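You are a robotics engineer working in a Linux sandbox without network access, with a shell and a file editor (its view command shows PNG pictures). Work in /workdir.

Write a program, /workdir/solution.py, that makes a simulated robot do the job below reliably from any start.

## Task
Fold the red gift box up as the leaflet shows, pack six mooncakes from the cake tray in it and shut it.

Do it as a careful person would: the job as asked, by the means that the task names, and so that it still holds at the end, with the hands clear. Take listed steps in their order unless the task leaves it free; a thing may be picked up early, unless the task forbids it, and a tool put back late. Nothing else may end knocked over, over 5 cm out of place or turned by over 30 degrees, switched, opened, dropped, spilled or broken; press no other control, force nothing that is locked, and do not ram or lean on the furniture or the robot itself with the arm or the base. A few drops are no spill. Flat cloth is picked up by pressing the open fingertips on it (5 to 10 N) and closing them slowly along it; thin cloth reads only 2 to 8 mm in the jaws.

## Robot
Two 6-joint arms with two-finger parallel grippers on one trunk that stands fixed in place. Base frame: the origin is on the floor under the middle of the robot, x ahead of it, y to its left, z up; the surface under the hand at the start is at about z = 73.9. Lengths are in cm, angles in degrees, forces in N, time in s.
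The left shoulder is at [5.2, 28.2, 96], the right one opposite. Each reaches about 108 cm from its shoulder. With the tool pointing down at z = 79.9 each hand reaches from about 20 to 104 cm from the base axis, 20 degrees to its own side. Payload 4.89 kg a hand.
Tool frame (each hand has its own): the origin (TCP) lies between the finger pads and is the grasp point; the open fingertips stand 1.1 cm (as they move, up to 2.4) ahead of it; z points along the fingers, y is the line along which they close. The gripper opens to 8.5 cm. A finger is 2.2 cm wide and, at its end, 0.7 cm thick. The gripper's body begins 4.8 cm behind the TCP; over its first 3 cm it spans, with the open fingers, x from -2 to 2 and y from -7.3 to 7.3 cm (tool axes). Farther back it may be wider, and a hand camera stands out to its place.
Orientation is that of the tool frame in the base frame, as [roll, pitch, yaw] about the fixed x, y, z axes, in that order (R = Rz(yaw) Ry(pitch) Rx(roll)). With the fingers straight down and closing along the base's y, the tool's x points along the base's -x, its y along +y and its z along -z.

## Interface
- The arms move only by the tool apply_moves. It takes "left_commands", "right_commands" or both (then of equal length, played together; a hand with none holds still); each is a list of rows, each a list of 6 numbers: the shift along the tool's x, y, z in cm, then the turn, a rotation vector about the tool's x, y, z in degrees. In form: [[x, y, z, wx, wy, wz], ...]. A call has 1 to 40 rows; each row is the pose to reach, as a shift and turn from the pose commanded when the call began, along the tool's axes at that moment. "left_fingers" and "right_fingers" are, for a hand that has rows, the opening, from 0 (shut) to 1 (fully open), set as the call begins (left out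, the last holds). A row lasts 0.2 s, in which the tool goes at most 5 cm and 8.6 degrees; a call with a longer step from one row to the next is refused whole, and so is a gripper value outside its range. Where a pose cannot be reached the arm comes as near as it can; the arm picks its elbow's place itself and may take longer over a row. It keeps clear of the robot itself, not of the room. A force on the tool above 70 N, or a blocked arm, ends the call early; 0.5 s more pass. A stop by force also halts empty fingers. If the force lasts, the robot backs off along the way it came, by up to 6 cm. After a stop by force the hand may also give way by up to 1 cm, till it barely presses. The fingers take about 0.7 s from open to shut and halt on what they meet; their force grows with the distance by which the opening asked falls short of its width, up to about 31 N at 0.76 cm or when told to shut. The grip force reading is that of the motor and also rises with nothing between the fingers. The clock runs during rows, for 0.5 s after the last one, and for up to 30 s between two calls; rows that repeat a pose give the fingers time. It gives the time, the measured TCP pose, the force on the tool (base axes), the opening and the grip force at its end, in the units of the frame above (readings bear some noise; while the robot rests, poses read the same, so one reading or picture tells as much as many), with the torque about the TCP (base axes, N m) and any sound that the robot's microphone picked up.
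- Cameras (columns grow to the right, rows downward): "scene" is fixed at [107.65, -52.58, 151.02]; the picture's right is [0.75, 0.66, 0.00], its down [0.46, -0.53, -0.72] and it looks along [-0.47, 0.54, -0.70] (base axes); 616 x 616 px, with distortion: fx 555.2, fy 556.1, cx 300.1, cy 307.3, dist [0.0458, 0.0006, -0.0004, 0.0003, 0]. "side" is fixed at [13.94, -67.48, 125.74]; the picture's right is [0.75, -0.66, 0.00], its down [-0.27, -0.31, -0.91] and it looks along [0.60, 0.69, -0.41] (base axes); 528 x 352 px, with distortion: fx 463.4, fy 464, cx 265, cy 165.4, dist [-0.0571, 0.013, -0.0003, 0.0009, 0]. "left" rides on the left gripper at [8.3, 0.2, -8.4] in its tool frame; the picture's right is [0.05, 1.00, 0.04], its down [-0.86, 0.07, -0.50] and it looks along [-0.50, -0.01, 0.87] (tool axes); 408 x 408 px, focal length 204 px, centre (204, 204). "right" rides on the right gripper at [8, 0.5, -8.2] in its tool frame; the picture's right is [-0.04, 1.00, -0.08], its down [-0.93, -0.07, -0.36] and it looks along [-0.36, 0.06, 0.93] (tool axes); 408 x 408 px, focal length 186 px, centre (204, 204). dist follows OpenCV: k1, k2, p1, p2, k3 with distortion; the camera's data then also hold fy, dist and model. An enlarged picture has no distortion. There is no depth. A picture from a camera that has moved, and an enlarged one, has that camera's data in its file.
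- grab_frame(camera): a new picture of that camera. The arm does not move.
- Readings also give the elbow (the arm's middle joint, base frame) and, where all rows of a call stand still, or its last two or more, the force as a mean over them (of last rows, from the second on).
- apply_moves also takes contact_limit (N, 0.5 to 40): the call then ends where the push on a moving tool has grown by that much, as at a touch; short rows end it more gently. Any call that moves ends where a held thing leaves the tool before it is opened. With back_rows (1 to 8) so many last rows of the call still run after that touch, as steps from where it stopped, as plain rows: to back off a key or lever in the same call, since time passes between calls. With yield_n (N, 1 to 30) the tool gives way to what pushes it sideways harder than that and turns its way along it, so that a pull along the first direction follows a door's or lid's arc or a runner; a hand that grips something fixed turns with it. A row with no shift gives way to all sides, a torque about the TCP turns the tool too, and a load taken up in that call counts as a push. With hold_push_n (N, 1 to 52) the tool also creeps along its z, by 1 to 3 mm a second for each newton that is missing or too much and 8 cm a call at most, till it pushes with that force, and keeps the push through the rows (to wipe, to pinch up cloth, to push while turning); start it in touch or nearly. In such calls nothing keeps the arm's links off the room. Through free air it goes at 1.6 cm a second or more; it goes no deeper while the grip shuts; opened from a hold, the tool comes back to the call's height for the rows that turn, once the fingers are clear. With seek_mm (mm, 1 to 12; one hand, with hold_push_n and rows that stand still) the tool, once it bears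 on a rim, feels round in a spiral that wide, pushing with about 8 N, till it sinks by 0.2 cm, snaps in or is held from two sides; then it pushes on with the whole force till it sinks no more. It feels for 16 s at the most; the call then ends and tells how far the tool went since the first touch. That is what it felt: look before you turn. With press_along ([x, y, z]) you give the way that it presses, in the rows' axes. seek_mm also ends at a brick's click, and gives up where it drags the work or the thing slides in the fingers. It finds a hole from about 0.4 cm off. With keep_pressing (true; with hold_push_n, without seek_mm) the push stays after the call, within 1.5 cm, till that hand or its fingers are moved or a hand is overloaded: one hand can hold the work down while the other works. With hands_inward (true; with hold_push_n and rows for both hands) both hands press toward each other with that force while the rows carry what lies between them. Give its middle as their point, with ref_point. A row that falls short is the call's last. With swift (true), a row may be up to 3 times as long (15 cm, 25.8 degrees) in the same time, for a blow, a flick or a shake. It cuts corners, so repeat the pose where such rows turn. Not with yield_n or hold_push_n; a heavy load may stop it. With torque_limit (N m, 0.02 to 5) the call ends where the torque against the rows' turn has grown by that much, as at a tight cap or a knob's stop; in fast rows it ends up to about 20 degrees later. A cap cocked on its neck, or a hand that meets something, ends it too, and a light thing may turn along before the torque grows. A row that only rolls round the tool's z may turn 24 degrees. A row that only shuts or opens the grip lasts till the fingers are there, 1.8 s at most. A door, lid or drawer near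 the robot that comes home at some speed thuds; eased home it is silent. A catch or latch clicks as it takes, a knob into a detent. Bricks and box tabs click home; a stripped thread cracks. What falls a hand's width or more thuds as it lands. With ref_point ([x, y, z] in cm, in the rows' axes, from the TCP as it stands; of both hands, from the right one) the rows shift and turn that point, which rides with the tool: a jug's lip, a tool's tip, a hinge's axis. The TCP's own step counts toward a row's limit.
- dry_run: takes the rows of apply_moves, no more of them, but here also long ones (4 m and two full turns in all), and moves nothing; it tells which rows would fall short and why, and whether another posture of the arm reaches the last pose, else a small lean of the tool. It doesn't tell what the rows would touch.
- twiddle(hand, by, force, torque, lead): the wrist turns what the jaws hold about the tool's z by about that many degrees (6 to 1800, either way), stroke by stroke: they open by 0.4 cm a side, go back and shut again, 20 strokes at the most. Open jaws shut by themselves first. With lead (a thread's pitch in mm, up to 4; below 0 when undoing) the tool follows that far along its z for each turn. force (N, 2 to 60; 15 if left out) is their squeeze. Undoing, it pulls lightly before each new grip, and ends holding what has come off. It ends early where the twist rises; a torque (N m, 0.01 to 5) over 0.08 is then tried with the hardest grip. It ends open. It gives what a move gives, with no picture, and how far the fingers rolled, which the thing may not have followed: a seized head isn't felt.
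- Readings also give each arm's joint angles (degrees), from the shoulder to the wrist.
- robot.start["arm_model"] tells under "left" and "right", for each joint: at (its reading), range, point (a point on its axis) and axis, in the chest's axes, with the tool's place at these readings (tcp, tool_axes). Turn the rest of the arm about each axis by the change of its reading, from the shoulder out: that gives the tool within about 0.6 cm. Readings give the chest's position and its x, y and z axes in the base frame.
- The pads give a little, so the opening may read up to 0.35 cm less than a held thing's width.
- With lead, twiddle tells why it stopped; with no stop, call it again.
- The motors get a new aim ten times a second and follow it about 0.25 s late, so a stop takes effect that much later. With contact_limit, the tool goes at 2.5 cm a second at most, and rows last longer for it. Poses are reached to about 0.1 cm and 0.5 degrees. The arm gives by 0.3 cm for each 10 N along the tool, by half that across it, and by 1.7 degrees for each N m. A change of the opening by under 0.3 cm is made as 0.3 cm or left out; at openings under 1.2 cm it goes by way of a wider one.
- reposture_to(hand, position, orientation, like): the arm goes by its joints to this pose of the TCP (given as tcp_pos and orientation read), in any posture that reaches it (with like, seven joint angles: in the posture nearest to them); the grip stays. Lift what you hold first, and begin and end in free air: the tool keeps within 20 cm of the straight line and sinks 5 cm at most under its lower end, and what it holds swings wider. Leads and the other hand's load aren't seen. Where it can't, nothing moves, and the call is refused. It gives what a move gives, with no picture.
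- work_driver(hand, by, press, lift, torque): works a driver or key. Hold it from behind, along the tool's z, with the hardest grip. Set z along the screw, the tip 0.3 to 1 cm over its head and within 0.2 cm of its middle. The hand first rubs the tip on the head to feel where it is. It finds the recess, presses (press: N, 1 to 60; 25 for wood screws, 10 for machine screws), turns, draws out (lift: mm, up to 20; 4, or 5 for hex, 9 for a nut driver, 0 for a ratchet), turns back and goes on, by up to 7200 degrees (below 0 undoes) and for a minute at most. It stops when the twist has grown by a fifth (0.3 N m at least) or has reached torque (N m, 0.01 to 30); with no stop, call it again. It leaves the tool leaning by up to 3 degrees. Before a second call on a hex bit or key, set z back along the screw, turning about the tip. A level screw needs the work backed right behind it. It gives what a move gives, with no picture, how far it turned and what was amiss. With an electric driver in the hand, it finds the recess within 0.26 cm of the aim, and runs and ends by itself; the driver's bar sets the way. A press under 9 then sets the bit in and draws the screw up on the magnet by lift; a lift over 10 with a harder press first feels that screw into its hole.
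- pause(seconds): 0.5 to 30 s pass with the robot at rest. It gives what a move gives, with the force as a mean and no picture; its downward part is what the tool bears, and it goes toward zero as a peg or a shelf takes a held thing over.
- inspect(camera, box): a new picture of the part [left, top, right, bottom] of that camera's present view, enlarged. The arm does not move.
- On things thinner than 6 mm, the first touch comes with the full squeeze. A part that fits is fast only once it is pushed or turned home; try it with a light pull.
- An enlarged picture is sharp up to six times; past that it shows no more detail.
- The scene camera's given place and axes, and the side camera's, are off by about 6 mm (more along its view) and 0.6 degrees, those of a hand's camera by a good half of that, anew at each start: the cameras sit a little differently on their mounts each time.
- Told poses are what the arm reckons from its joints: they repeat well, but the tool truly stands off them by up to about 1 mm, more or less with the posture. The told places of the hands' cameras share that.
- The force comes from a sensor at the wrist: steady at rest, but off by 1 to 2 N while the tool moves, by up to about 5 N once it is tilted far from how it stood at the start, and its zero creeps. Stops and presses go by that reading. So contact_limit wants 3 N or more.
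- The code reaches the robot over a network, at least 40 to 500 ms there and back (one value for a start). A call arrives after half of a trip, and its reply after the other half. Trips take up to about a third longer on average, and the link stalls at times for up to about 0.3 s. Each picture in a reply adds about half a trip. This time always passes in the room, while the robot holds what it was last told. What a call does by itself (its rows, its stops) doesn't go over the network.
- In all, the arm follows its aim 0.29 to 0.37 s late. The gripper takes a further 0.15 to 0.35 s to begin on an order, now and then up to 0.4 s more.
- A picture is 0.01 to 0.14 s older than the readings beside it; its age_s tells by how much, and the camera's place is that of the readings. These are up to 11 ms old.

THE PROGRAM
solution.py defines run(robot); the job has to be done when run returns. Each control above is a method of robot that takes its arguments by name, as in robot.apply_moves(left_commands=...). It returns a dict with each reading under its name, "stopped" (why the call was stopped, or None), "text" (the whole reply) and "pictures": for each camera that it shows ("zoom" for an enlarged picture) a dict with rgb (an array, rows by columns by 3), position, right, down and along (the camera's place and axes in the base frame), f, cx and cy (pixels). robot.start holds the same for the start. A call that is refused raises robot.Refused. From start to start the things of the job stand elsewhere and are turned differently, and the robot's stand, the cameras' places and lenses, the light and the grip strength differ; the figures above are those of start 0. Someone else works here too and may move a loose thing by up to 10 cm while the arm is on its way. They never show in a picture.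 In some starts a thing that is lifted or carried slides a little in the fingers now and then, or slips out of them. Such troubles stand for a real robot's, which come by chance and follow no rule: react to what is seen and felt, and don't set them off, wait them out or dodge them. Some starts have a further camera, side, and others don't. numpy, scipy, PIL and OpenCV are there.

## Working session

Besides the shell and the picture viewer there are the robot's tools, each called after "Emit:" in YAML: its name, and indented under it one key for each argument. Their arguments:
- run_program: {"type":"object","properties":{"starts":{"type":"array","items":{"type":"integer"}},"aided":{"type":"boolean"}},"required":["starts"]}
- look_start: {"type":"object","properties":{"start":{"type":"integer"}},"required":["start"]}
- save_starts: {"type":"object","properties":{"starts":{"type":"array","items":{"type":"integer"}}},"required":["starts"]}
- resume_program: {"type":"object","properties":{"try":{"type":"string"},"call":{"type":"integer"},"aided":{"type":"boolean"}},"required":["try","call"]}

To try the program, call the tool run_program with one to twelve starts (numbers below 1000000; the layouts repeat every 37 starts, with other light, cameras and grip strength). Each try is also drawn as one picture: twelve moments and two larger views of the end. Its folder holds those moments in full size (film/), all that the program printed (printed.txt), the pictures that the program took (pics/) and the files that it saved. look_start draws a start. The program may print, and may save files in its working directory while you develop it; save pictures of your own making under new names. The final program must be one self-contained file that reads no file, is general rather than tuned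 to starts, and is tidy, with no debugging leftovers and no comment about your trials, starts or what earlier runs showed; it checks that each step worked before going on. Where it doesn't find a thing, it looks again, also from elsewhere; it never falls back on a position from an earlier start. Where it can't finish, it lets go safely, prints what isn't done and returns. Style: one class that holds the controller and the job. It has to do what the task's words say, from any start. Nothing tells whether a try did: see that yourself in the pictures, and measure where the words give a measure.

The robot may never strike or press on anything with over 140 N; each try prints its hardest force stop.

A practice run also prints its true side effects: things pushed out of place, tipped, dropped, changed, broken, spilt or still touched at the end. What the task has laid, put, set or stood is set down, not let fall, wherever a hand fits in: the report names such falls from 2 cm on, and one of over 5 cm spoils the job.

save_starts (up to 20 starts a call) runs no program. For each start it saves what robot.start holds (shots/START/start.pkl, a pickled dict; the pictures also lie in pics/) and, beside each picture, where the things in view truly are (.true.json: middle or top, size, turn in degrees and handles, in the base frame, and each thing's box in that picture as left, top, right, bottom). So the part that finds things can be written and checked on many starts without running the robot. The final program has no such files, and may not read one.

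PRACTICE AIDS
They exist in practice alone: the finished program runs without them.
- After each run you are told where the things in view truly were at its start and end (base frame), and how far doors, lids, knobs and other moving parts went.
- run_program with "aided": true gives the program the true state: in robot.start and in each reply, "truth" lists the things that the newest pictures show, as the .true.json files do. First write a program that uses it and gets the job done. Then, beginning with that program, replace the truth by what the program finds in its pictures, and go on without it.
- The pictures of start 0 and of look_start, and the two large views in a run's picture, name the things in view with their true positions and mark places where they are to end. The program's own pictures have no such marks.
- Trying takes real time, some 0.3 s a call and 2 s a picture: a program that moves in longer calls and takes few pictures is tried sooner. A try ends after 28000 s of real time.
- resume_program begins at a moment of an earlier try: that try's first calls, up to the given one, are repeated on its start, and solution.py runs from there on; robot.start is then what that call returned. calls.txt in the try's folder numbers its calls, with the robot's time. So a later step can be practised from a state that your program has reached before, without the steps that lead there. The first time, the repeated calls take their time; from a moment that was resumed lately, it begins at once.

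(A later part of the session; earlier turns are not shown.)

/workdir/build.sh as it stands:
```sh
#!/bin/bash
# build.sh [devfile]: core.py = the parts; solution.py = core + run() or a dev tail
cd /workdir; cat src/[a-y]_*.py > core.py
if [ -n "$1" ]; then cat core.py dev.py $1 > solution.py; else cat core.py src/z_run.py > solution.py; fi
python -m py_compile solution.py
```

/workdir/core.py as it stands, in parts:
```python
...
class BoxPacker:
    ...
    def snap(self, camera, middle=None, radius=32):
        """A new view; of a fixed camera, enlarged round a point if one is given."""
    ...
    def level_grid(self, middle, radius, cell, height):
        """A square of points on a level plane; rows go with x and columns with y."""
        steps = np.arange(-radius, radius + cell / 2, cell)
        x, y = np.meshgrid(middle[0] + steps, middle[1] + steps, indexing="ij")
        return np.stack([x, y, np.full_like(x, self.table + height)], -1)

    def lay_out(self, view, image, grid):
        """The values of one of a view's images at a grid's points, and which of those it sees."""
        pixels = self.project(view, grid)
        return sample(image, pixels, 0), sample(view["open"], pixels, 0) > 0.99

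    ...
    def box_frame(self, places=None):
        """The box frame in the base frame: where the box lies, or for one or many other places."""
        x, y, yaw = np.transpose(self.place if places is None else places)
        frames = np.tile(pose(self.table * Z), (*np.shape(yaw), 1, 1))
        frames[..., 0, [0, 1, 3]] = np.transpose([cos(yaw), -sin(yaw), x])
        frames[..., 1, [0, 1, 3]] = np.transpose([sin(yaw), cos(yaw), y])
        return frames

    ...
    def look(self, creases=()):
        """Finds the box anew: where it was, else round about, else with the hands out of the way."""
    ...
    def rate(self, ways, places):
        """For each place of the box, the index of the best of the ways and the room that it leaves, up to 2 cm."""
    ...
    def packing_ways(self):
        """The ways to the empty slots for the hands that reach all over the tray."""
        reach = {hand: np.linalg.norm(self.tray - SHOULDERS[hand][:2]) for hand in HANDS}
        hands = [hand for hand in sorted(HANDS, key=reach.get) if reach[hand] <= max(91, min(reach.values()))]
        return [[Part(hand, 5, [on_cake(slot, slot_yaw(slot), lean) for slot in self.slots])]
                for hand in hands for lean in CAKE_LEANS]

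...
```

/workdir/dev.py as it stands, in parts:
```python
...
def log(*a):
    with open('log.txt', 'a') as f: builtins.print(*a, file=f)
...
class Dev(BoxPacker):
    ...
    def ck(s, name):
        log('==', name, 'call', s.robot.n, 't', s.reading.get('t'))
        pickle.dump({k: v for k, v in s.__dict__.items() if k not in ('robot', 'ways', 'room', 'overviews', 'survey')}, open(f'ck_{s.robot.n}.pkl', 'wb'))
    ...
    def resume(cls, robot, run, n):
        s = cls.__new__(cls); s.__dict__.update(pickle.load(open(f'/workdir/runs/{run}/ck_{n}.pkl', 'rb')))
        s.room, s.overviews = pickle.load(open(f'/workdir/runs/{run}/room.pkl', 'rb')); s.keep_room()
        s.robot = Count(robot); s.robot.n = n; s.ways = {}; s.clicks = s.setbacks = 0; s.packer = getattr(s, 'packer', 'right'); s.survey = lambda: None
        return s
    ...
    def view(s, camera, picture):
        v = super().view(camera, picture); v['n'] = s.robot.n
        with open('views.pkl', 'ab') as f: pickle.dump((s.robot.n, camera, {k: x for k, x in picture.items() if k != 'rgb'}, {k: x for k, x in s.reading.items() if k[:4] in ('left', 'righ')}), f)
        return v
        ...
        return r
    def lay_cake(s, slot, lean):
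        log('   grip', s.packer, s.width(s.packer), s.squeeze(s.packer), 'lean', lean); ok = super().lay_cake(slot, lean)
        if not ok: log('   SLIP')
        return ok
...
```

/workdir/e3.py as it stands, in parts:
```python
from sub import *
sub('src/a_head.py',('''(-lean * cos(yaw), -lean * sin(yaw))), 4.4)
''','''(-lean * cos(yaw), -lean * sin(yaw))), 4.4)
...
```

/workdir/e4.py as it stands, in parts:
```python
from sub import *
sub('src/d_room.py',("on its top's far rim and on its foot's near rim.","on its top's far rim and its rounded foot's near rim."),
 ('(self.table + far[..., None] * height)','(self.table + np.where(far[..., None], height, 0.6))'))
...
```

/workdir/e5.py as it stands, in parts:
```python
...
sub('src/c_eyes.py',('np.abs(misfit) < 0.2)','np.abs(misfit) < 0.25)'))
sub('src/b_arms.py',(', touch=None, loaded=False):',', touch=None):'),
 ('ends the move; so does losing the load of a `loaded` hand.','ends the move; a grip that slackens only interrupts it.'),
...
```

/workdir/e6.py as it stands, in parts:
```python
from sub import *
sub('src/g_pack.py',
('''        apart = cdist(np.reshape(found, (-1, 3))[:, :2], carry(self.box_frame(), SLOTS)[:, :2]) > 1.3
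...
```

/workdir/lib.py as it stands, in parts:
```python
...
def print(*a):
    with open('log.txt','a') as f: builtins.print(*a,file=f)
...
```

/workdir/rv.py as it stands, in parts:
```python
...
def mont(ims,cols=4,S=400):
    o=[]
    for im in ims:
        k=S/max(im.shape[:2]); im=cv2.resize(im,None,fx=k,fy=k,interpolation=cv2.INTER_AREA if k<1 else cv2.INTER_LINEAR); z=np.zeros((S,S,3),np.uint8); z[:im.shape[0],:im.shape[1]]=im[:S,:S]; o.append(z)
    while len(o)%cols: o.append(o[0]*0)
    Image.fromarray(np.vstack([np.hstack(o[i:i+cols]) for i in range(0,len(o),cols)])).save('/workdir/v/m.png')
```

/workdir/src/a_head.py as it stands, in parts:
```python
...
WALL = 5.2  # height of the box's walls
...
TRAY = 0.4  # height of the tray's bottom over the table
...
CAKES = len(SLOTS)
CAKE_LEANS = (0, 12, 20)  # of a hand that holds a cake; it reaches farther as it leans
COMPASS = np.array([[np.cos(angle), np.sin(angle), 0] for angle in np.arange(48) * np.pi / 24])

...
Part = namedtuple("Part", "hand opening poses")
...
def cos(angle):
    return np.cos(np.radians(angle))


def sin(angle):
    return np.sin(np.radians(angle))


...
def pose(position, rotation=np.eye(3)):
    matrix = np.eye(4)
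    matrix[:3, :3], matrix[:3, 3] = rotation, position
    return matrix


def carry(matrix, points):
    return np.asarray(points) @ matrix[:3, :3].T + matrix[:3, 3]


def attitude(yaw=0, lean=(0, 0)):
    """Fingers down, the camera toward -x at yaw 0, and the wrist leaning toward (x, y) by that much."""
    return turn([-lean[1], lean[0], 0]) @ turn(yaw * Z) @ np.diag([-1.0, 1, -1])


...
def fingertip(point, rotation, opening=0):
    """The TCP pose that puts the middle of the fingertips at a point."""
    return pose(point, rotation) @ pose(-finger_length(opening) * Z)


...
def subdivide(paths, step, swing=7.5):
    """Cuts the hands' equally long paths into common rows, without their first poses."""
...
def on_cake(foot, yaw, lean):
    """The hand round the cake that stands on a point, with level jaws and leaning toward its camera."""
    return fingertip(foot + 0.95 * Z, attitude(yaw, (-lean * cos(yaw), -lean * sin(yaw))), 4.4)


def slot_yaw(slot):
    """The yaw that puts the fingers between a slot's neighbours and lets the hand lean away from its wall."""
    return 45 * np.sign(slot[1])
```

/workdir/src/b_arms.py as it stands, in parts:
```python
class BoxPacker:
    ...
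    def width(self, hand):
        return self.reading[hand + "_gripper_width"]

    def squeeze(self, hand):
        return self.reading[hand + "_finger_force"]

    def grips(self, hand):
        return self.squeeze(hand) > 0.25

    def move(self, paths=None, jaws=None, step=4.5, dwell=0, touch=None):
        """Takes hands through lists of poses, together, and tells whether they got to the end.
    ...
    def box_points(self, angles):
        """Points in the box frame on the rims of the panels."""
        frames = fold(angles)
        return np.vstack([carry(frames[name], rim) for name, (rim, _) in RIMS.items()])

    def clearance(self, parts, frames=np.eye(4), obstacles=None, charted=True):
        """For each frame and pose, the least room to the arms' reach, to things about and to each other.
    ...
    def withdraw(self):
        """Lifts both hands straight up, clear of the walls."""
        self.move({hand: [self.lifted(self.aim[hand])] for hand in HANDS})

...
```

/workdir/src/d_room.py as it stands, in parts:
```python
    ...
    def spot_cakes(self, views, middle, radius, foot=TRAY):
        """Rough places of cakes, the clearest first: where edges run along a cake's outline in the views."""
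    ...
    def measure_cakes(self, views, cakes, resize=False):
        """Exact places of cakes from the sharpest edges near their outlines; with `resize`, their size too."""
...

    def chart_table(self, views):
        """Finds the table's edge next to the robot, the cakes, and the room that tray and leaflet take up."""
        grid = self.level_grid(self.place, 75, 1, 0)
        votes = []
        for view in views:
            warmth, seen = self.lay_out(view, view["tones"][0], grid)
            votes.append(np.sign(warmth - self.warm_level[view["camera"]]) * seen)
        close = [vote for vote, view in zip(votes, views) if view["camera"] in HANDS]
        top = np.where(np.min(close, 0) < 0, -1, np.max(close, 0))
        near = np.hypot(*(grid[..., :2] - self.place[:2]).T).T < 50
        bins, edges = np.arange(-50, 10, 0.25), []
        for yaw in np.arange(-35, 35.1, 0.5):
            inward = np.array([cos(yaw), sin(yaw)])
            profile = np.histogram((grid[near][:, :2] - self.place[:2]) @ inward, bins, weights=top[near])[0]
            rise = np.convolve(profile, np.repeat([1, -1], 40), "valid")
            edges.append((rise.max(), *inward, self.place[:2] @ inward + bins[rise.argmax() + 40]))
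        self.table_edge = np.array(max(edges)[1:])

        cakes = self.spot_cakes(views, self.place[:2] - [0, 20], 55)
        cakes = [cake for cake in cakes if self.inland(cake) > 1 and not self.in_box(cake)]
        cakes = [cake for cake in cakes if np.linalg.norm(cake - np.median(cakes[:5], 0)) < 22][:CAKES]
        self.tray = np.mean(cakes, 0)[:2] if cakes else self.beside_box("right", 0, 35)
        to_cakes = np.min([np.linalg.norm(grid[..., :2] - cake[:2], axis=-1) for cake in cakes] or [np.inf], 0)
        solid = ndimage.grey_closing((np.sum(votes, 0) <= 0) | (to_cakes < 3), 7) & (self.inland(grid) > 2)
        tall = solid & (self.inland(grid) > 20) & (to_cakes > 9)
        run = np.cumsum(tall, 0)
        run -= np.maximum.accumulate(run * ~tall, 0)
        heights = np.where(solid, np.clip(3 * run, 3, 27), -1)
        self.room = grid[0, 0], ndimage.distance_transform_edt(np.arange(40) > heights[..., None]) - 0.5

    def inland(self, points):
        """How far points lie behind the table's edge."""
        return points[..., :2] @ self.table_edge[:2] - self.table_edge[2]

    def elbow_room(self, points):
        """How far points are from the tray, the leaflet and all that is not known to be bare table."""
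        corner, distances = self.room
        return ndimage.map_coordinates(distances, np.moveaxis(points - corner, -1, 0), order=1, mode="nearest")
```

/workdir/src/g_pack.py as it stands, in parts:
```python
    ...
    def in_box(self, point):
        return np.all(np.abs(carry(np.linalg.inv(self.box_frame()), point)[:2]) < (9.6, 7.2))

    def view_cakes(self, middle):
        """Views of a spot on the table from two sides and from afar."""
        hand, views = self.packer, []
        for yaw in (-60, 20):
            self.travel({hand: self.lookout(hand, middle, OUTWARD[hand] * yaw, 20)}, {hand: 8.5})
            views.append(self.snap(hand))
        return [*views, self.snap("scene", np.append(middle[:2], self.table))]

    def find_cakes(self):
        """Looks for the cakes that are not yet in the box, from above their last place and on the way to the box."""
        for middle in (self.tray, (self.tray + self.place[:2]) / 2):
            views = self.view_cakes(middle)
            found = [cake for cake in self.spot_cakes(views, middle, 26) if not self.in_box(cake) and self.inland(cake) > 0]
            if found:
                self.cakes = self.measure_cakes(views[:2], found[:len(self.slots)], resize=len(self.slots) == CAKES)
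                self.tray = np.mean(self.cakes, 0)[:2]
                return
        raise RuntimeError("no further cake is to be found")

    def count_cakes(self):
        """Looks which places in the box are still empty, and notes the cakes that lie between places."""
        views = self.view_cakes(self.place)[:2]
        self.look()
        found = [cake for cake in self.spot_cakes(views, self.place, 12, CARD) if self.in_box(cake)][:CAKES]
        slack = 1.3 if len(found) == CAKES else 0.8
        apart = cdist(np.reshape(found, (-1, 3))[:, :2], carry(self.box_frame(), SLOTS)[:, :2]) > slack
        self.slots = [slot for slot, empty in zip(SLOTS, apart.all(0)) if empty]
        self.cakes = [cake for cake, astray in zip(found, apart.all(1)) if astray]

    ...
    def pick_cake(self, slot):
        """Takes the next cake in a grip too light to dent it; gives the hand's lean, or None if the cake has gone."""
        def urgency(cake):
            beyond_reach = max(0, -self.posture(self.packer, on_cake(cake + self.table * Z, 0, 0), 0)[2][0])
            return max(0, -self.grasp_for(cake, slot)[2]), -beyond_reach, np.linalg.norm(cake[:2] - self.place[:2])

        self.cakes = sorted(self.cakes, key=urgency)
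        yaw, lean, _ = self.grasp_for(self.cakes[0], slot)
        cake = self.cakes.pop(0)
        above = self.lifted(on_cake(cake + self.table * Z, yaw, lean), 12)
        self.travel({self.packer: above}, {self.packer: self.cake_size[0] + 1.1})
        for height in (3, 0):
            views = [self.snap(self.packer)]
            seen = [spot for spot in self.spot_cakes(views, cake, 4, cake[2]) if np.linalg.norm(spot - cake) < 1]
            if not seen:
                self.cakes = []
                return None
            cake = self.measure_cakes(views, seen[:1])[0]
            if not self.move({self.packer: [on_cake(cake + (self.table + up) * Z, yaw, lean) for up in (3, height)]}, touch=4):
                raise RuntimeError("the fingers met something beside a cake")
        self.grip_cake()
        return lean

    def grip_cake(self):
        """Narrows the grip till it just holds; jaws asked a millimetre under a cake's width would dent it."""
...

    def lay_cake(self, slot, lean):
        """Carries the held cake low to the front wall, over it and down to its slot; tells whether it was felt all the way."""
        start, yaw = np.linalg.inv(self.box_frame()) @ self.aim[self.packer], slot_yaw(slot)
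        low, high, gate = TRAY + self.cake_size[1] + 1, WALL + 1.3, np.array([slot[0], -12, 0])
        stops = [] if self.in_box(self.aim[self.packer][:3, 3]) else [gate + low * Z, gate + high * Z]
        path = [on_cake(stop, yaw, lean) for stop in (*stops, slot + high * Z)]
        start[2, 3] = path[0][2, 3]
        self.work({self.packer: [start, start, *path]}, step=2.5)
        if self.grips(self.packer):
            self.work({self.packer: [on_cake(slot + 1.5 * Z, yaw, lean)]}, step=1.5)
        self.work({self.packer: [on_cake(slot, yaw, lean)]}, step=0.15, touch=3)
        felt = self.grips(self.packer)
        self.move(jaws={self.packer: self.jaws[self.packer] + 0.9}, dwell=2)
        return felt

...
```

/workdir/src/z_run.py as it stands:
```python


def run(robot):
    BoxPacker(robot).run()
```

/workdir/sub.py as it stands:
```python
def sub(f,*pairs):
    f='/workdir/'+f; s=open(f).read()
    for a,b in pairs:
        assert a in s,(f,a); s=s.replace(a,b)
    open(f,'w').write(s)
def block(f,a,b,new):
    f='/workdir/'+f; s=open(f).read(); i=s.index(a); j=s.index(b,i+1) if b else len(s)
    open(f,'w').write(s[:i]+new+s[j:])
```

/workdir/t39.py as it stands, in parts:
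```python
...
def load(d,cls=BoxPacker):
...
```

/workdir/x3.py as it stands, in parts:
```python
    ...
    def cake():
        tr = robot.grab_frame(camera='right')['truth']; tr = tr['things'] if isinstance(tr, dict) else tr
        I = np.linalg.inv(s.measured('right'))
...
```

View /workdir/v/m.png

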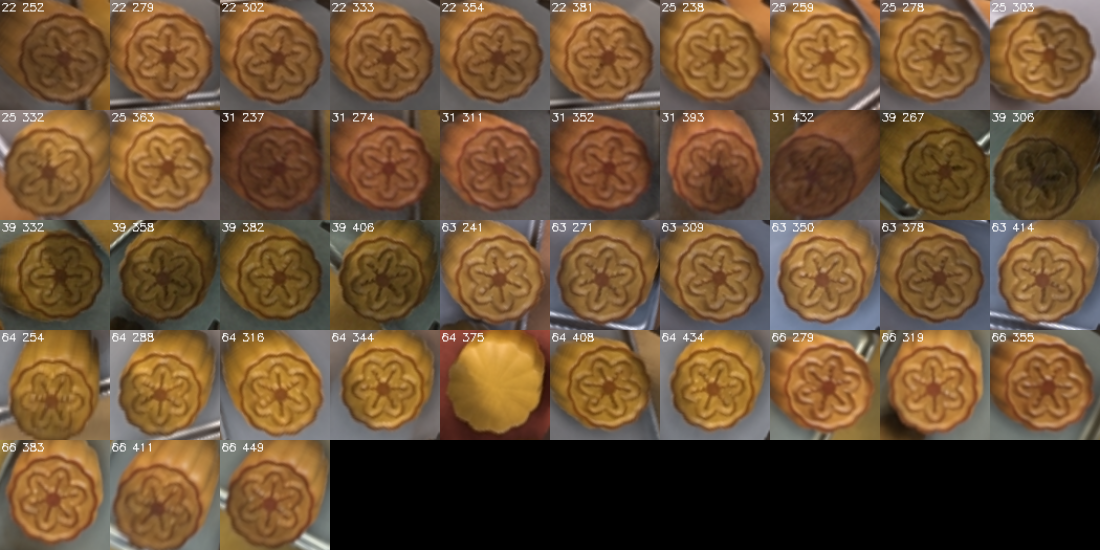

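```bash
cd /workdir && python - <<'E'
import pickle,numpy as np,cv2
F=pickle.load(open('faces.pkl','rb')); r=[]
for run,n,patch,b,op in F:
    g=b[32:73:2,32:73:2]  # +-1 cm, 0.1 cell
    rg=cv2.GaussianBlur(patch.astype(np.float32)+4,(0,0),1); hue=(2*np.log(rg[...,0]/rg[...,1]))[32:73:2,32:73:2]
    r.append((round(float(np.std(g-cv2.GaussianBlur(g,(0,0),3))),4),round(float(np.std(hue-cv2.GaussianBlur(hue,(0,0),3))),4),round(float(np.std(hue)),3),round(float(hue.max()-np.median(hue)),3),run,n,round(op[32:73,32:73].mean(),2)))
for k in range(4):
    print([ (x[k],x[4][9:],x[5]) for x in sorted(r,key=lambda x:x[k])[:5]], np.median([x[k] for x in r]))
print(min(x[-1] for x in r))
E
cat src/e_plan.py
```

```text
[(0.022, '64', 375), (0.0392, '30', 269), (0.0434, '68', 240), (0.0461, '27', 309), (0.0477, '68', 419)] 0.0609
[(0.0083, '64', 375), (0.0423, '30', 269), (0.0468, '26', 309), (0.0489, '27', 309), (0.051, '39', 306)] 0.0828
[(0.021, '64', 375), (0.054, '30', 269), (0.059, '27', 309), (0.062, '26', 309), (0.064, '27', 280)] 0.117
[(0.08, '64', 375), (0.204, '27', 309), (0.205, '26', 309), (0.206, '30', 269), (0.206, '39', 306)] 0.438
1.0

    def survey(self):
        """Finds the box, the table's height, the errors of the cameras' mounts and what stands about.

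        The box may be moved between two views, so each has to agree, unless it is found twice in one place.
        """
        earlier = np.inf
        for _ in range(4):
            views = list(self.overviews.values())
            self.place = self.search_box(views)
            self.learn_colours(views, self.place)
            self.place = self.fit_box(views, self.place, calibrate=True)[0]
            self.feel_table()
            views = self.look_round(13)
            self.overviews = {view["camera"]: view for view in views}
            self.learn_colours(views, self.place)
            place, _, errors, counts = self.fit_box(views, self.place, calibrate=True)
            agreeing, in_sight = counts.sum(0) if np.linalg.norm(place - earlier) < 0.5 else counts.T
            if len(counts) == len(views) and np.all(agreeing >= 0.7 * in_sight - 10):
                self.place, self.mount_error = place, errors
                return self.chart_table(views)
            earlier = place
        raise RuntimeError("the flat box is not to be found")

    def look_round(self, lowest):
        """Views of the table from three poses of each hand and from afar."""
        views = []
        for yaw, height in ((0, lowest), (55, 26), (-55, 26)):
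            self.travel({hand: self.lookout(hand, self.beside_box(hand), yaw, height) for hand in HANDS})
            views += [self.snap(hand) for hand in HANDS]
        views.append(self.snap("scene"))
        self.travel({})
        return [*views, self.snap("scene")]

    def feel_table(self):
        """Takes the table's height from a touch on the box's floor."""
        above = self.box_frame() @ fingertip(2.5 * Z, attitude(-self.place[2]))
        hand = max(HANDS, key=lambda hand: self.posture(hand, above, 0)[2][0])
        aside = self.lookout(OTHER[hand], self.beside_box(OTHER[hand], 12, 30))
        self.travel({hand: above, OTHER[hand]: aside}, dict.fromkeys(HANDS, 0))
        if self.move({hand: [pose(-5 * Z) @ above]}, step=0.25, touch=4):
            raise RuntimeError("there is no table under the box")
        self.move({hand: [pose(-0.3 * Z) @ self.aim[hand]]}, dwell=2)
        self.table = carry(self.measured(hand), finger_length(0) * Z)[2] - CARD
        self.withdraw()

    # ---------------------------------------------------------------- choosing how and where to work

    def holds(self, worker, spots, standing):
        """Ways for the other hand to press the card down, clear of the worker and of the standing panels."""
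        hand = OTHER[worker.hand]
        own, others = self.hand_spheres(hand, 0), self.hand_spheres(worker.hand, worker.opening)
        walls = self.box_points(standing)
        walls = np.insert(walls[walls[:, 2] > 1], 3, 0, 1)
        things = np.vstack([walls, *(np.c_[carry(tcp, others[:, :3]), others[:, 3]] for tcp in worker.poses)])
        for back, aside in ((0, 15), (0, 35), (15, 30), (0, 45), (25, 30), (15, 45), (34, 34), (25, 45), (42, 15)):
            options = [pressing(spot, -OUTWARD[hand] * yaw, (-back, OUTWARD[hand] * aside))
                       for yaw in sorted(range(-105, 136, 15), key=abs) for spot in spots]
            rooms = [min(np.min(cdist(centres, things[:, :3]) - things[:, 3] - own[:, 3:]),
                         np.min((centres[:, 2] - own[:, 3])[own[:, 3] > 1]) - 0.7, 1.2)
                     for centres in (carry(tcp, own[:, :3]) for tcp in options)]
            if max(rooms) > 0.4:
                yield worker, Part(hand, 0, [options[np.argmax(rooms)]])

    def list_ways(self, name):
        """The ways to do a step, the most favoured first, each as the working and the helping hand's part."""
        _, hinge, way, _ = PANELS[name]
        stage = next(index for index, stage in enumerate(STAGES) if name in stage)
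        standing = dict.fromkeys(PANELS, 0) | {crease: angle for past in STAGES[:stage + 1] for crease, angle in past.items()}
        standing |= dict.fromkeys(("front wall", "wall top"), standing["inner wall"])
        if name == "lid":
            return [(Part("left", 0, [under_lid(15, 23), under_lid(60), on_lid(0), on_lid(50), on_lid(62), on_lid(77)]),
                     Part("right", 0, [poking("right", -9, 3.8)] * 4 + [tucking(62, 90), tucking(77, 0)]))]
        if name == "back wall":
            worker = Part("left", 5, [on_flap(0) @ pose(-4 * Z), on_flap(30), on_flap(60), on_flap(95)])
            return [(worker, Part("right", 3, [on_front(lean)])) for lean in (-13, -22)]
        if name == "inner wall":
            sagging, upright = on_side(1, 3, 20)
            points = (-19, 5.5, 35), (-7.2, 8.5, 35), (-4.7, 0.6, 0)
            return [(Part("right", 4.2, [*(rolling(y, z, lean, tilt, -2.1) for y, z, tilt in points), clamping()]),
                     Part("left", 3.4, [sagging, upright, upright, on_ridge(WALL)])) for lean in (0, -15, -24)]
        if name.endswith("ear"):
            hand = "left" if way[1] > 0 else "right"
            return [(Part(hand, 0, [at_ear(name, *point, way[1] * lean) for point in ((-5.6, 2.6), (0.5, -2.6))]),
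                     Part(OTHER[hand], 3.4, on_side(np.sign(hinge[0]), -3 * way[1], -way[1] * away)))
                    for lean, away in ((10, 22), (30, 15), (0, 38))]
        if name == "front wall":
            poses, spots = [hooking(name, FRONT + 0.6, 0), hooking(name, 0, 9)], [(0, 2), (0, 5), (0, 12)]
        else:
            depth = WALL if name.endswith("side") else BRIM
            poses = [hooking(name, depth + 0.6, 0), overbending(name, depth, 90), overbending(name, depth, 170)]
            spots = [(hinge - way * back)[:2] for back in ((9.2, 11.5, 7) if name == "flap" else (13.3, 15.6, 11.5, 10))]
        hands = HANDS[::-1] if name == "front wall" else HANDS
        return [hold for hand in hands for hold in self.holds(Part(hand, 0, poses), spots, standing)]

    def rate(self, ways, places):
        """For each place of the box, the index of the best of the ways and the room that it leaves, up to 2 cm."""
        frames = self.box_frame(places)
        choice, best = np.zeros(len(places), int), np.full(len(places), -9.0)
        for index, parts in enumerate(ways):
            open_ = np.flatnonzero(best < 0.7)
            if len(open_) == 0:
                break
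            room = np.minimum(2, self.clearance(parts, frames[open_]).min(1))
            for part in parts:
                tip = carry(part.poses[0], finger_length(0) * Z)
                inland = self.inland(frames[open_] @ np.append(tip, 1))
                if tip[2] < 1:  # a pressing tip needs the table under it; a hooking one must not meet the table's edge
                    room = np.minimum(room, inland - 1.5 if tip[2] > 0.1 else np.abs(inland + 1.7) - 1.7)
            better = room > best[open_] + 0.1
            choice[open_[better]], best[open_[better]] = index, room[better]
        return choice, best

    def packing_ways(self):
        """The ways to the empty slots for the hands that reach all over the tray."""
        reach = {hand: np.linalg.norm(self.tray - SHOULDERS[hand][:2]) for hand in HANDS}
        hands = [hand for hand in sorted(HANDS, key=reach.get) if reach[hand] <= max(91, min(reach.values()))]
        return [[Part(hand, 5, [on_cake(slot, slot_yaw(slot), lean) for slot in self.slots])]
                for hand in hands for lean in CAKE_LEANS]

    def rate_step(self, name, places):
        """Rates the ways to do a step.

        The raised lid needs the whole floor on the table, and it is shut where the cakes can be packed too.
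        """
        if name not in self.ways:
            self.ways[name] = self.list_ways(name)
        choice, room = self.rate(self.ways[name], places)
        if name in ("back wall", "lid"):
            room = np.minimum(room, -self.overhang(places) - (0 if name == "lid" else 0.5))
        if name == "lid" and self.slots:
            room = np.minimum(room, self.rate(self.packing_ways(), places)[1])
        return choice, room

    def placed(self, points, places):
        """Where points of the box frame lie, for each place of the box."""
        frames = self.box_frame(places)
        return points @ frames[:, :3, :3].transpose(0, 2, 1) + frames[:, None, :3, 3]

    def overhang(self, places):
        """How far the floor, or the root of the open lid, stands out over the table's edge."""
        return -np.min(self.inland(self.placed(np.vstack([PANELS["floor"][3], 16 * Y]), places)), 1)

    def under_tray(self):
        """Whether the tray touches the card or rests on it."""
        rim = carry(self.box_frame(), self.box_points(self.angles))
        return np.any((self.elbow_room(rim) < 0.4) & (np.linalg.norm(rim[:, :2] - self.tray, axis=1) < 17))

    def handles(self):
        """The ways for one hand to take the box along: by a wall if one stands, else by pressing on the floor."""
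        sides = [sx for end, sx in (("near", -1), ("far", 1)) if self.angles[end + " side"] > 70]
        hands = ["left"] if self.under_tray() else HANDS
        if sides:
            return [[Part(hand, 2.8, on_side(sx, 0.1 * OUTWARD[hand], lean * OUTWARD[hand], 3.2))]
                    for lean in (0, 25, 40) for sx in sides for hand in hands]
        return [[Part(hand, 0, [pressing((0, y), 0, (-back, aside * OUTWARD[hand]))])]
                for y, back, aside in ((2, 0, 0), (2, 20, 0), (8, 20, 20)) for hand in hands]

    def better_place(self, stages):
        """A place within one slide from which most of the coming steps can be done, and the way to slide there."""
        handles = self.handles()
        turns = np.arange(-120, 121, 10) if handles[0][0].opening else [0]
        places = self.place + np.array(list(itertools.product(np.arange(-21, 22, 1.5), np.arange(-30, 31, 2), turns)))
        places = places[(self.overhang(places) < 3) & (np.abs(places[:, 2] - 10) < 75)]
        rim = self.box_points(self.angles)[::3]
        leeway = np.minimum(self.elbow_room(carry(self.box_frame(), rim)) - 0.4, 1)
        for share in np.linspace(1, 0.1, 10):
            between = self.place + share * (places - self.place)
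            clear = np.all(self.elbow_room(self.placed(rim, between)) > (1 if share == 1 else leeway), 1)
            places = places[clear & (self.overhang(between) < 5)]
        usable = [way for way in handles if self.rate([way], [self.place])[1][0] > 0]
        choice, room = self.rate(usable, places)
        effort = np.linalg.norm((places - self.place) * [1, 1, 0.3], axis=1) / 25 + np.maximum(self.overhang(places) + 0.5, 0) / 2
        merit = np.where(room > 0, -effort, -np.inf)
        alive = np.flatnonzero(room > 0)
        for stage in stages:
            if len(alive):
                rooms = np.array([self.rate_step(name, places[alive])[1] for name in stage])
                merit[alive] += np.sum((rooms > 0.3) * (5 + np.minimum(rooms, 0.8)), 0)
                alive = alive[rooms.min(0) > 0.3]
        if not np.any(merit > 0):
            return None
        return places[merit.argmax()], usable[choice[merit.argmax()]][0]

    def choose(self, stages):
        """The next step and the way to do it; the box is slid first if none can be done where it lies."""
        for slides in itertools.count():
            ratings = {name: self.rate_step(name, [self.place]) for name in stages[0]}
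            name = max(ratings, key=lambda name: min(ratings[name][1][0], 0))
            (index,), (room,) = ratings[name]
            safe = self.overhang([self.place])[0] < 4 and not self.under_tray()
            move = self.better_place(stages) if slides < (6 if room < 0 else 0 if safe else 3) else None
            if move:
                self.slide(*move)
            elif room > -1:
                return name, self.ways[name][index]
            else:
                raise RuntimeError("there is no room to work on the " + name)
```

```bash
cd /workdir && sed -n 95,175p runs/059_start1068/log.txt | cut -c1-170 | grep -v "^==\|  lid"; cat > t43.py <<'E'
from rv import *
d='/workdir/runs/060_start1068'
fs=sorted(glob.glob(d+'/pics/*.png'),key=lambda f:int(os.path.basename(f).split('_')[0]))
print(len(fs),[os.path.basename(f) for f in fs[-8:]])
mont([np.array(Image.open(f).convert('RGB')) for f in fs[-4:]],4,300)
E
python t43.py
```

```text
   spot 435 2
   cakes [[0.03, -0.18]] [4.78 1.71] [4.7, 4.7, 2.5]
   spot 437 2
   cakes [[0.1, -0.18]] [4.78 1.71] [4.7, 4.7, 2.5]
   grip right 4.59 2.0 lean 0
   look 481 [74.83  8.09  5.63] err [ 0.13 -0.11 -0.37] 109/119 68/95 111/111 bw=28
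   spot 483 2
   cakes [[0.2, 0.08]] [4.78 1.71] [4.7, 4.7, 2.5]
   spot 485 1
   SLIP? cake gone 485
   spot 490 2
   cakes [[-0.04, -0.01], [-0.05, -0.14]] [4.78 1.71] [4.7, 4.7, 2.5]
   spot 492 1
   cakes [[0.05, 0.01]] [4.78 1.71] [4.7, 4.7, 2.5]
   spot 494 1
   cakes [[0.13, 0.09]] [4.78 1.71] [4.7, 4.7, 2.5]
   grip right 4.62 2.3 lean 0
   SLIP
   look 543 [74.79  8.06  5.83] err [ 0.09 -0.14 -0.17] 140/146 147/165 126/127 bw=28
   spot 543 4
   count: empty 2 astray []
   spot 548 4
   cakes [[-0.02, 0.08], [-0.03, -0.12]] [4.78 1.71] [4.7, 4.7, 2.5]
   spot 550 1
   cakes [[0.1, 0.02]] [4.78 1.71] [4.7, 4.7, 2.5]
   spot 552 1
   cakes [[0.22, 0.09]] [4.78 1.71] [4.7, 4.7, 2.5]
   STOP 588 stopped in row 3 (right hand): the held thing left the tool; the commanded pose is now the measured one
   grip right 4.62 2.0 lean 0
   look 599 [74.82  7.98  5.91] err [ 0.12 -0.22 -0.09] 104/111 129/140 89/89 bw=28/29
   spot 601 1
   cakes [[-0.08, 0.02]] [4.78 1.71] [4.7, 4.7, 2.5]
   spot 603 1
   cakes [[-0.0, -0.08]] [4.78 1.71] [4.7, 4.7, 2.5]
   grip right 4.49 1.7 lean 0
   look 660 [74.8   8.07  5.86] err [ 0.1  -0.13 -0.14] 133/142 150/163 126/126 bw=28
   spot 660 6
   count: empty 0 astray []
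   look 664 [74.87  8.06  6.05] err [ 0.17 -0.14  0.05] 104/137 120/126 162/162 bw=29
   look 678 [74.85  7.9   5.77] err [ 0.05  0.   -0.23] 159/185 199/201 119/119 bw=88/88 l=90/91 f=92/89
313 ['882_left.png', '884_left.png', '885_zoom.png', '887_left.png', '890_left.png', '892_left.png', '893_zoom.png', '895_left.png']
```

View /workdir/v/m.png

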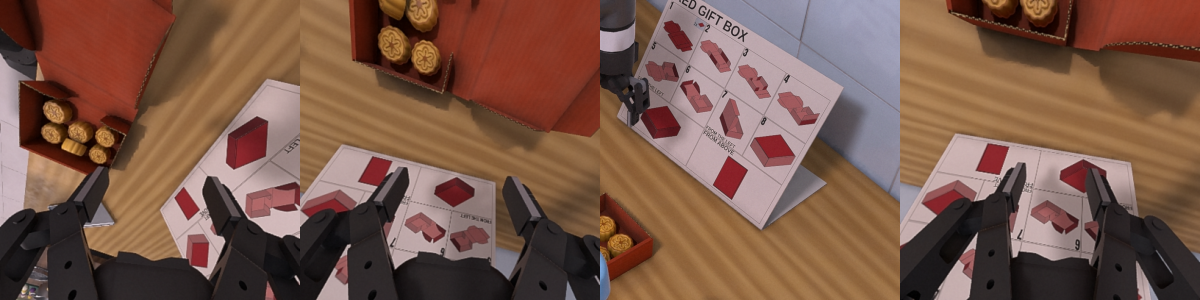

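```bash
cd /workdir && cp -r src src_v4 && python - <<'E'
from sub import *
sub('src/a_head.py',
('''    """The hand round the cake that stands on a point, with level jaws and leaning toward its camera."""
    return fingertip(foot + 0.95 * Z, attitude(yaw, (-lean * cos(yaw), -lean * sin(yaw))), 4.4)
''','''    """The hand round the cake that lies on a point, with level jaws and leaning toward its camera."""
    return fingertip(foot + CAKE_MIDDLE * Z, attitude(yaw, (-lean * cos(yaw), -lean * sin(yaw))), 4.4) @ pose(0.35 * Z)
'''),
('''CAKE_LEANS = (0, 12, 20)  # of a hand that holds a cake; it reaches farther as it leans
''','''CAKE_MIDDLE = 1.3  # over a cake's foot
CAKE_LEANS = (0, 12, 20)  # of a hand that holds a cake; it reaches farther as it leans
QUARTER_TURN = np.arange(-55, 36, 6)  # leans of a hand that tips a cake over
'''))
sub('src/b_arms.py',('''    def grips(self, hand):
        return self.squeeze(hand) > 0.25

''',''))
block('src/g_pack.py','    def find_cakes','    def count_cakes','''    def find_cakes(self):
        """Looks for the cakes that are not yet in the box, from above their last place and on the way to the box."""
        for middle in (self.tray, (self.tray + self.place[:2]) / 2, carry(self.box_frame(), -25 * Y)[:2]):
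            views = self.view_cakes(middle)
            found = [cake for cake in self.spot_cakes(views, middle, 26) if not self.in_box(cake) and self.inland(cake) > 0]
            found = [cake for cake in found if self.elbow_room(cake + (self.table + 9) * Z) > 3]  # not the leaflet's drawings
            if found:
                self.cakes = self.measure_cakes(views[:2], found[:len(self.slots)], resize=len(found) >= CAKES)
                self.tray = np.mean(self.cakes, 0)[:2]
                return
        raise RuntimeError("no further cake is to be found")

''')
sub('src/g_pack.py',
('''        """Takes the next cake in a grip too light to dent it; gives the hand's lean, or None if the cake has gone."""''',
 '''        """Takes the next cake; gives the hand's lean and whether the cake lies face up, or None if it has gone."""'''),
('''        self.grip_cake()
        return lean
''','''        self.grip_cake()
        return lean, self.shows_pattern(views[0], cake)
'''))
block('src/g_pack.py','    def lay_cake','    # ------','''    def holds_cake(self):
        """Whether the jaws still press on the cake; a reading near the noise is taken several times."""
        readings = (self.robot.pause(seconds=0.5)[self.packer + "_finger_force"] for _ in range(4))
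        return self.squeeze(self.packer) > 0.65 or np.mean(list(readings)) > 0.3

    def set_down(self, foot, yaw, lean):
        """Lowers the held cake onto a point of the box frame and frees it; tells whether it was still in the jaws."""
        for height, step, touch in ((1.5, 1.5, None), (0, 0.15, 3)):
            if self.holds_cake():
                self.work({self.packer: [on_cake(foot + height * Z, yaw, lean)]}, step=step, touch=touch)
        held = self.holds_cake()
        self.move(jaws={self.packer: self.jaws[self.packer] + 0.9}, dwell=2)
        return held

    def lay_cake(self, foot, yaw, lean):
        """Carries the held cake to a point of the box frame, low but for the front wall, and sets it down."""
        start = np.linalg.inv(self.box_frame()) @ self.aim[self.packer]
        low, high = TRAY + 2 * CAKE_MIDDLE + 0.8, WALL + 1.3
        crossing = np.array([[foot[0], -12, low], [foot[0], -12, high], [foot[0], -2.6, high]])
        inward = int(self.in_box(carry(self.box_frame(), foot))) - int(self.in_box(self.aim[self.packer][:3, 3]))
        path = [on_cake(stop, yaw, lean) for stop in (*(crossing[::inward] if inward else []), foot + low * Z)]
        start[2, 3] = path[0][2, 3]
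        self.work({self.packer: [start, start, *path]}, step=2.5)
        return self.set_down(foot, yaw, lean)

    def turn_over(self, lean):
        """Lays the held cake on a free spot before the box, and there tips it onto its rim and on to lie face up."""
        spots = np.array(list(itertools.product(range(-15, 16, 3), range(-13, -32, -3), [0])))
        options = list(itertools.product(spots[self.inland(carry(self.box_frame(), spots)) > 5], range(-120, 121, 30)))
        poses = [self.box_frame() @ on_cake(*option, tilt) for option in options for tilt in QUARTER_TURN[::5]]
        box = carry(self.box_frame(), self.box_points(self.angles))
        room = self.clearance([Part(self.packer, 6, poses)], obstacles=box).reshape(len(options), -1).min(1)
        if room.max() < 0:
            raise RuntimeError("there is no room to turn a cake face up")
        spot, yaw = options[room.argmax()]
        on_rim = spot + (self.cake_size[0] / 2 - CAKE_MIDDLE) * Z
        held = self.lay_cake(spot, yaw, lean)
        for before, after in ((spot, on_rim), (on_rim, spot)):
            if held:
                self.work({self.packer: [on_cake(before, yaw, tilt) for tilt in QUARTER_TURN[::-1] if tilt < lean]})
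                self.grip_cake()
                self.work({self.packer: [on_cake(on_rim + Z, yaw, tilt) for tilt in QUARTER_TURN]})
                lean = QUARTER_TURN[-1]
                held = self.set_down(after, yaw, lean)
        self.cakes = [carry(self.box_frame(), spot) - self.table * Z]

    def pack_cake(self):
        """Takes one cake to the next empty place, and looks into the box after a slip and after the last one."""
        ways = self.packing_ways()
        (index,), _ = self.rate(ways, [self.place])
        self.packer, slot = ways[index][0].hand, self.slots[0]
        if not self.cakes:
            self.find_cakes()
        picked = self.pick_cake(slot)
        if picked is None:
            return
        lean, face_up = picked
        if not face_up:
            return self.turn_over(lean)
        laid = self.lay_cake(slot, slot_yaw(slot), lean)
        self.withdraw()
        if laid and len(self.slots) > 1:
            self.slots = self.slots[1:]
            self.look()
        else:
            self.count_cakes()

''')
sub('src/d_room.py',('''    def chart_table''','''    def shows_pattern(self, view, cake):
        """Whether a cake's top bears the stamped pattern; its underside is plain."""
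        hue, _ = self.lay_out(view, view["tones"][1], self.level_grid(cake, 1, 0.1, cake[2] + self.cake_size[1]))
        return np.std(hue - cv2.GaussianBlur(hue, (0, 0), 3)) > 0.02

    def chart_table'''))
sub('dev.py',('''    def lay_cake(s, slot, lean):
        log('   grip', s.packer, s.width(s.packer), s.squeeze(s.packer), 'lean', lean); ok = super().lay_cake(slot, lean)
''','''    def shows_pattern(s, view, cake):
        hue, _ = s.lay_out(view, view["tones"][1], s.level_grid(cake, 1, 0.1, cake[2] + s.cake_size[1]))
        log('   pattern', np.std(hue - cv2.GaussianBlur(hue, (0, 0), 3)).round(3)); return super().shows_pattern(view, cake)
    def lay_cake(s, slot, yaw, lean):
        log('   grip', s.packer, s.width(s.packer), s.squeeze(s.packer), slot, yaw, 'lean', lean); s.ck('lay'); ok = super().lay_cake(slot, yaw, lean)
'''))
E
cat > drop.py <<'E'


class Dropper(Dev):
    """Lets a cake fall on purpose at a share of its carry, to practise what follows."""
    drops = []
    def work(s, paths=None, jaws=None, **k):
        if k.get('step') == 2.5 and traceback.extract_stack()[-2].name == 'lay_cake' and s.drops:
            y = s.drops.pop(0)
            if y is not None:
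                rows = subdivide({s.packer: [np.linalg.inv(s.box_frame()) @ s.aim[s.packer], *paths[s.packer]]}, 0.5)[s.packer]
                cut = next((i for i, r in enumerate(rows) if carry(r, 1.9 * Z)[1] > y), len(rows) - 1)
                super().work({s.packer: rows[:cut + 1][::-1][::3][::-1]}, **k)
                s.move(jaws={s.packer: s.jaws[s.packer] + 0.3}, dwell=1); s.jaws[s.packer] -= 0.3
                super().work({s.packer: rows[cut:][::-1][::3][::-1]}, **k)
                s.robot.grab_frame(camera='scene'); I = np.linalg.inv(s.box_frame())
                log('   DROPPED at', y, [(carry(I, c['centre']).round(1).tolist(), {k: v for k, v in c.items() if k not in ('name', 'centre', 'size', 'yaw', 'box')}) for c in s.robot.cakes])
                return True
        return super().work(paths, jaws, **k)
    def set_down(s, *a):
        r = super().set_down(*a)
        if any(f.name == 'turn_over' for f in traceback.extract_stack()):
            s.snap('scene', carry(s.box_frame(), a[0]), 14); I = np.linalg.inv(s.box_frame())
            log('   tipped', r, a, [carry(I, c['centre']).round(1).tolist() for c in s.robot.cakes])
        return r
E
grep -n "== choose" runs/059_start1068/log.txt | tail -10; grep -n "  lid" runs/059_start1068/log.txt | head -3; grep -n "== choose" runs/051_start64/log.txt | tail -9
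```

```text
64:== choose call 260 t 442.3
68:== choose call 276 t 470.5
78:== choose call 329 t 558.8
86:== choose call 381 t 645.6
94:== choose call 433 t 732.5
102:== choose call 481 t 811.8
108:== choose call 485 t 820.0
121:== choose call 543 t 916.8
132:== choose call 599 t 1006.6
142:== choose call 660 t 1108.1
69:   lid [('l', [-90.0, -0.0, 35.0]), ('r', [90.0, -0.0, -35.0])] [2.]
79:   lid [('l', [-90.0, -0.0, 35.0]), ('r', [90.0, -0.0, -35.0])] [2.]
87:   lid [('l', [-90.0, -0.0, 35.0]), ('r', [90.0, -0.0, -35.0])] [2.]
59:== choose call 229 t 389.1
63:== choose call 245 t 417.7
73:== choose call 284 t 480.7
82:== choose call 312 t 524.7
91:== choose call 340 t 570.4
102:== choose call 371 t 622.9
110:== choose call 399 t 665.7
120:== choose call 430 t 712.8
130:== choose call 467 t 768.8
```

```bash
cd /workdir && python -c "
import pickle
a=pickle.load(open('runs/051_start64/ck_371.pkl','rb')); b=pickle.load(open('runs/059_start1068/ck_381.pkl','rb')); print(set(a)^set(b), a.get('stages'))"
cat > r1.py <<'E'
def run(robot):
    s = Dropper.resume(robot, '051_start64', 371)
    for _ in range(2): s.ck('pack'); s.pack_cake()
E
cat drop.py r1.py > tail.py; ./build.sh tail.py
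```

```text
set() [{'lid': 90}]
```

Emit:
resume_program:
  try: "051_start64"
  call: 371
  aided: true

```text
start 64: the program crashed; ended at 758 s after 77 calls; force stops 0; side effects: none; picture: runs/065_start64/film.png
truly, at the start (base frame, cm): red gift box middle [78.5, 28.4, 74.0], turned -10.0 degrees; mooncake middle [87.3, 6.6, 75.6], turned 112.0 degrees; red gift box inside top [78.5, 28.5, 74.1], turned -10.0 degrees; mooncake middle [93.2, 6.8, 75.6], turned 86.0 degrees; mooncake middle [88.1, -2.6, 75.6], turned -84.0 degrees; mooncake middle [96.4, 2.0, 75.6], turned -61.0 degrees; mooncake middle [82.3, -1.9, 75.6], turned 69.0 degrees; mooncake middle [81.1, 4.3, 75.6], turned 61.0 degrees; red gift box left back ear middle [68.3, 40.2, 74.0], turned to 0.0 degrees (shut 90.0, open 0.0); red gift box left side middle [66.5, 30.6, 74.0], turned to 0.0 degrees (shut 90.0, open 0.0); red gift box back wall middle [80.2, 38.1, 74.0], turned to -0.0 degrees (shut 90.0, open 0.0); red gift box left lid wing middle [70.9, 49.7, 74.0], turned to 0.0 degrees (shut 90.0, open 0.0); red gift box lid middle [82.0, 47.3, 74.0], turned to 0.0 degrees (shut 90.0, open 0.0); red gift box left front ear middle [64.7, 20.9, 74.0], turned to -0.0 degrees (shut 90.0, open 0.0); red gift box front wall middle [76.7, 18.7, 74.0], turned to -0.0 degrees (shut 90.0, open 0.0); red gift box wall top middle [76.2, 15.9, 74.0], turned to -0.0 degrees (shut 90.0, open 0.0)
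truly, at the end (base frame, cm): red gift box middle [73.6, 18.7, 74.0], turned 20.0 degrees; mooncake middle [77.7, 22.9, 75.4], turned 20.0 degrees; red gift box inside top [73.6, 18.8, 74.1], turned 20.0 degrees; mooncake middle [79.4, 17.8, 75.4], turned 91.0 degrees; mooncake middle [72.4, 22.0, 75.4], turned -40.0 degrees; mooncake middle [71.0, -9.0, 75.2], turned -144.0 degrees; mooncake middle [82.3, -1.9, 75.6], turned 69.0 degrees; mooncake middle [87.3, 6.6, 75.6], turned 112.0 degrees; red gift box left front ear middle [69.8, 9.8, 76.7], turned to 89.6 degrees (shut 90.0, open 0.0); cake tray middle [88.1, 2.0, 74.4], turned -75.0 degrees; red gift box front wall middle [76.1, 11.9, 76.7], turned to 89.5 degrees (shut 90.0, open 0.0); red gift box wall top middle [76.1, 12.1, 79.2], turned to 91.4 degrees (shut 90.0, open 0.0); red gift box inner wall middle [76.0, 12.4, 76.7], turned to 87.8 degrees (shut 90.0, open 0.0); red gift box left side middle [64.6, 15.3, 76.7], turned to 89.5 degrees (shut 90.0, open 0.0); red gift box right front ear middle [82.3, 14.4, 76.7], turned to 89.6 degrees (shut 90.0, open 0.0); red gift box left back ear middle [64.8, 22.8, 76.6], turned to 91.7 degrees (shut 90.0, open 0.0)
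truly, parts that move: red gift box left back ear turns from 90 (shut) to 0 (open) degrees: 0 at the start, -44.9 to 170.7 on the way, 91.7 at the end; red gift box left side turns from 90 (shut) to 0 (open) degrees: 0 at the start, 0 to 156.1 on the way, 89.5 at the end; red gift box back wall turns from 90 (shut) to 0 (open) degrees: -0 at the start, -0.3 to 29.6 on the way, 29.5 at the end; red gift box left lid wing turns from 90 (shut) to 0 (open) degrees: 0 at the start, -0.2 to 172 on the way, 90.8 at the end; red gift box lid turns from 90 (shut) to 0 (open) degrees: 0 at the start, -0.2 to 9.5 on the way, -0.2 at the end; red gift box left front ear turns from 90 (shut) to 0 (open) degrees: -0 at the start, -45 to 171 on the way, 89.6 at the end; red gift box front wall turns from 90 (shut) to 0 (open) degrees: -0 at the start, -0 to 90.6 on the way, 89.5 at the end; red gift box wall top turns from 90 (shut) to 0 (open) degrees: -0 at the start, -0 to 102 on the way, 91.4 at the end
Traceback (most recent call last):
  File "solution.py", line 1545, in run
    for _ in range(2): s.ck('pack'); s.pack_cake()
                                     ~~~~~~~~~~~^^
  File "solution.py", line 1342, in pack_cake
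    picked = self.pick_cake(slot)
  File "solution.py", line 1507, in pick_cake
    r = super().pick_cake(slot)
  File "solution.py", line 1267, in pick_cake
    self.travel({self.packer: above}, {self.packer: self.cake_size[0] + 1.1})
    ~~~~~~~~~~~^^^^^^^^^^^^^^^^^^^^^^^^^^^^^^^^^^^^^^^^^^^^^^^^^^^^^^^^^^^^^^
  File "solution.py", line 465, in travel
    raise RuntimeError("the hands have no free way")
RuntimeError: the hands have no free way
```

```bash
cd /workdir && cut -c1-220 runs/065_start64/log.txt; grep -v grip_cake runs/065_start64/moves.txt | cut -c1-75
```

```text
== pack call 371 t 622.9
   spot 373 3
   cakes [[0.16, -0.21]] [4.12 2.15] [4.4, 4.4, 2.5]
   spot 375 3
   cakes [[0.07, -0.06]] [4.12 2.15] [4.4, 4.4, 2.5]
   pattern 0.008
   grip left 4.19 1.6 [-12 -25   0] 60 lean 0
== lay call 393 t 660.2
   tipped True (array([-12, -25,   0]), 60, 0) [[5.4, 2.7, 1.4], [5.2, -2.7, 1.4], [0.1, 3.7, 1.4], [-12.1, -25.1, 1.2], [1.1, -22.2, 1.6], [8.7, -15.9, 1.6]]
   tipped True (array([-12.  , -25.  ,   0.76]), 60, np.int64(35)) [[5.4, 2.7, 1.4], [5.2, -2.7, 1.4], [0.1, 3.7, 1.4], [-11.9, -24.9, 2.1], [1.1, -22.2, 1.6], [8.7, -15.9, 1.6]]
   tipped True (array([-12, -25,   0]), 60, np.int64(35)) [[5.4, 2.7, 1.4], [5.2, -2.7, 1.4], [0.1, 3.7, 1.4], [-12.0, -24.9, 1.2], [1.1, -22.2, 1.6], [8.7, -15.9, 1.6]]
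== pack call 448 t 758.1
 m 372 travel l[-1.1 -1.7 9.6] F[ 0. 1. -0.] w5.2/0.0 r[-33.8 -33.9 15.6] F
 m 374 pick_cake l[-1.2 -1.8 3.9] F[ 0. 1. -0.] w5.2/0.0 r[-33.8 -33.9 15.6
 m 376 pick_cake l[-1.2 -1.7 0.8] F[ 0. 1. -0.] w5.2/0.1 r[-33.8 -33.9 15.6
 m 394 lay_cake l[-12.1 -25. 4.4] F[ 1. 1. -1.] w4.19/1.4 r[-33.8 -33.9 15.
 m 395 set_down l[-12.1 -25. 2.2] F[ 1. 0. -0.] w4.19/1.8 r[-33.8 -33.9 15.
 m 396 set_down l[-12.1 -25. 0.8] F[ 0. 1. -1.] w4.19/1.6 r[-33.8 -33.9 15.
 m 397 set_down l[-12.1 -25. 0.8] F[ 1. 1. -0.] w5.08/0.0 r[-33.8 -33.9 15.
 m 399 turn_over l[-12.3 -25.4 1. ] F[ 2. 1. -2.] w5.08/0.0 r[-33.8 -33.9 1
 m 417 turn_over l[-11.9 -24.7 2.6] F[-0. 1. -1.] w4.25/0.7 r[-33.8 -33.9 1
 m 418 set_down l[-11.9 -24.7 3.1] F[-0. 0. -2.] w4.25/1.2 r[-33.8 -33.9 15
 m 419 set_down l[-11.9 -24.7 1.6] F[-1. 1. -1.] w4.19/0.7 r[-33.8 -33.9 15
 m 420 set_down l[-11.9 -24.7 1.6] F[-1. 1. -1.] w5.08/0.1 r[-33.8 -33.9 15
 m 422 turn_over l[-12.3 -25.4 1.8] F[ 2. 2. -1.] w5.08/0.1 r[-33.8 -33.9 1
 m 444 turn_over l[-11.9 -24.8 2.6] F[ 0. 0. -1.] w4.16/1.6 r[-33.8 -33.9 1
 m 445 set_down l[-11.9 -24.7 2.3] F[-0. 1. -1.] w4.16/1.8 r[-33.8 -33.9 15
 m 446 set_down l[-11.9 -24.7 0.8] F[-1. 0. -1.] w4.16/2.3 r[-33.8 -33.9 15
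 m 447 set_down l[-11.9 -24.7 0.8] F[-0. 0. -1.] w5.04/0.0 r[-33.8 -33.9 15
```

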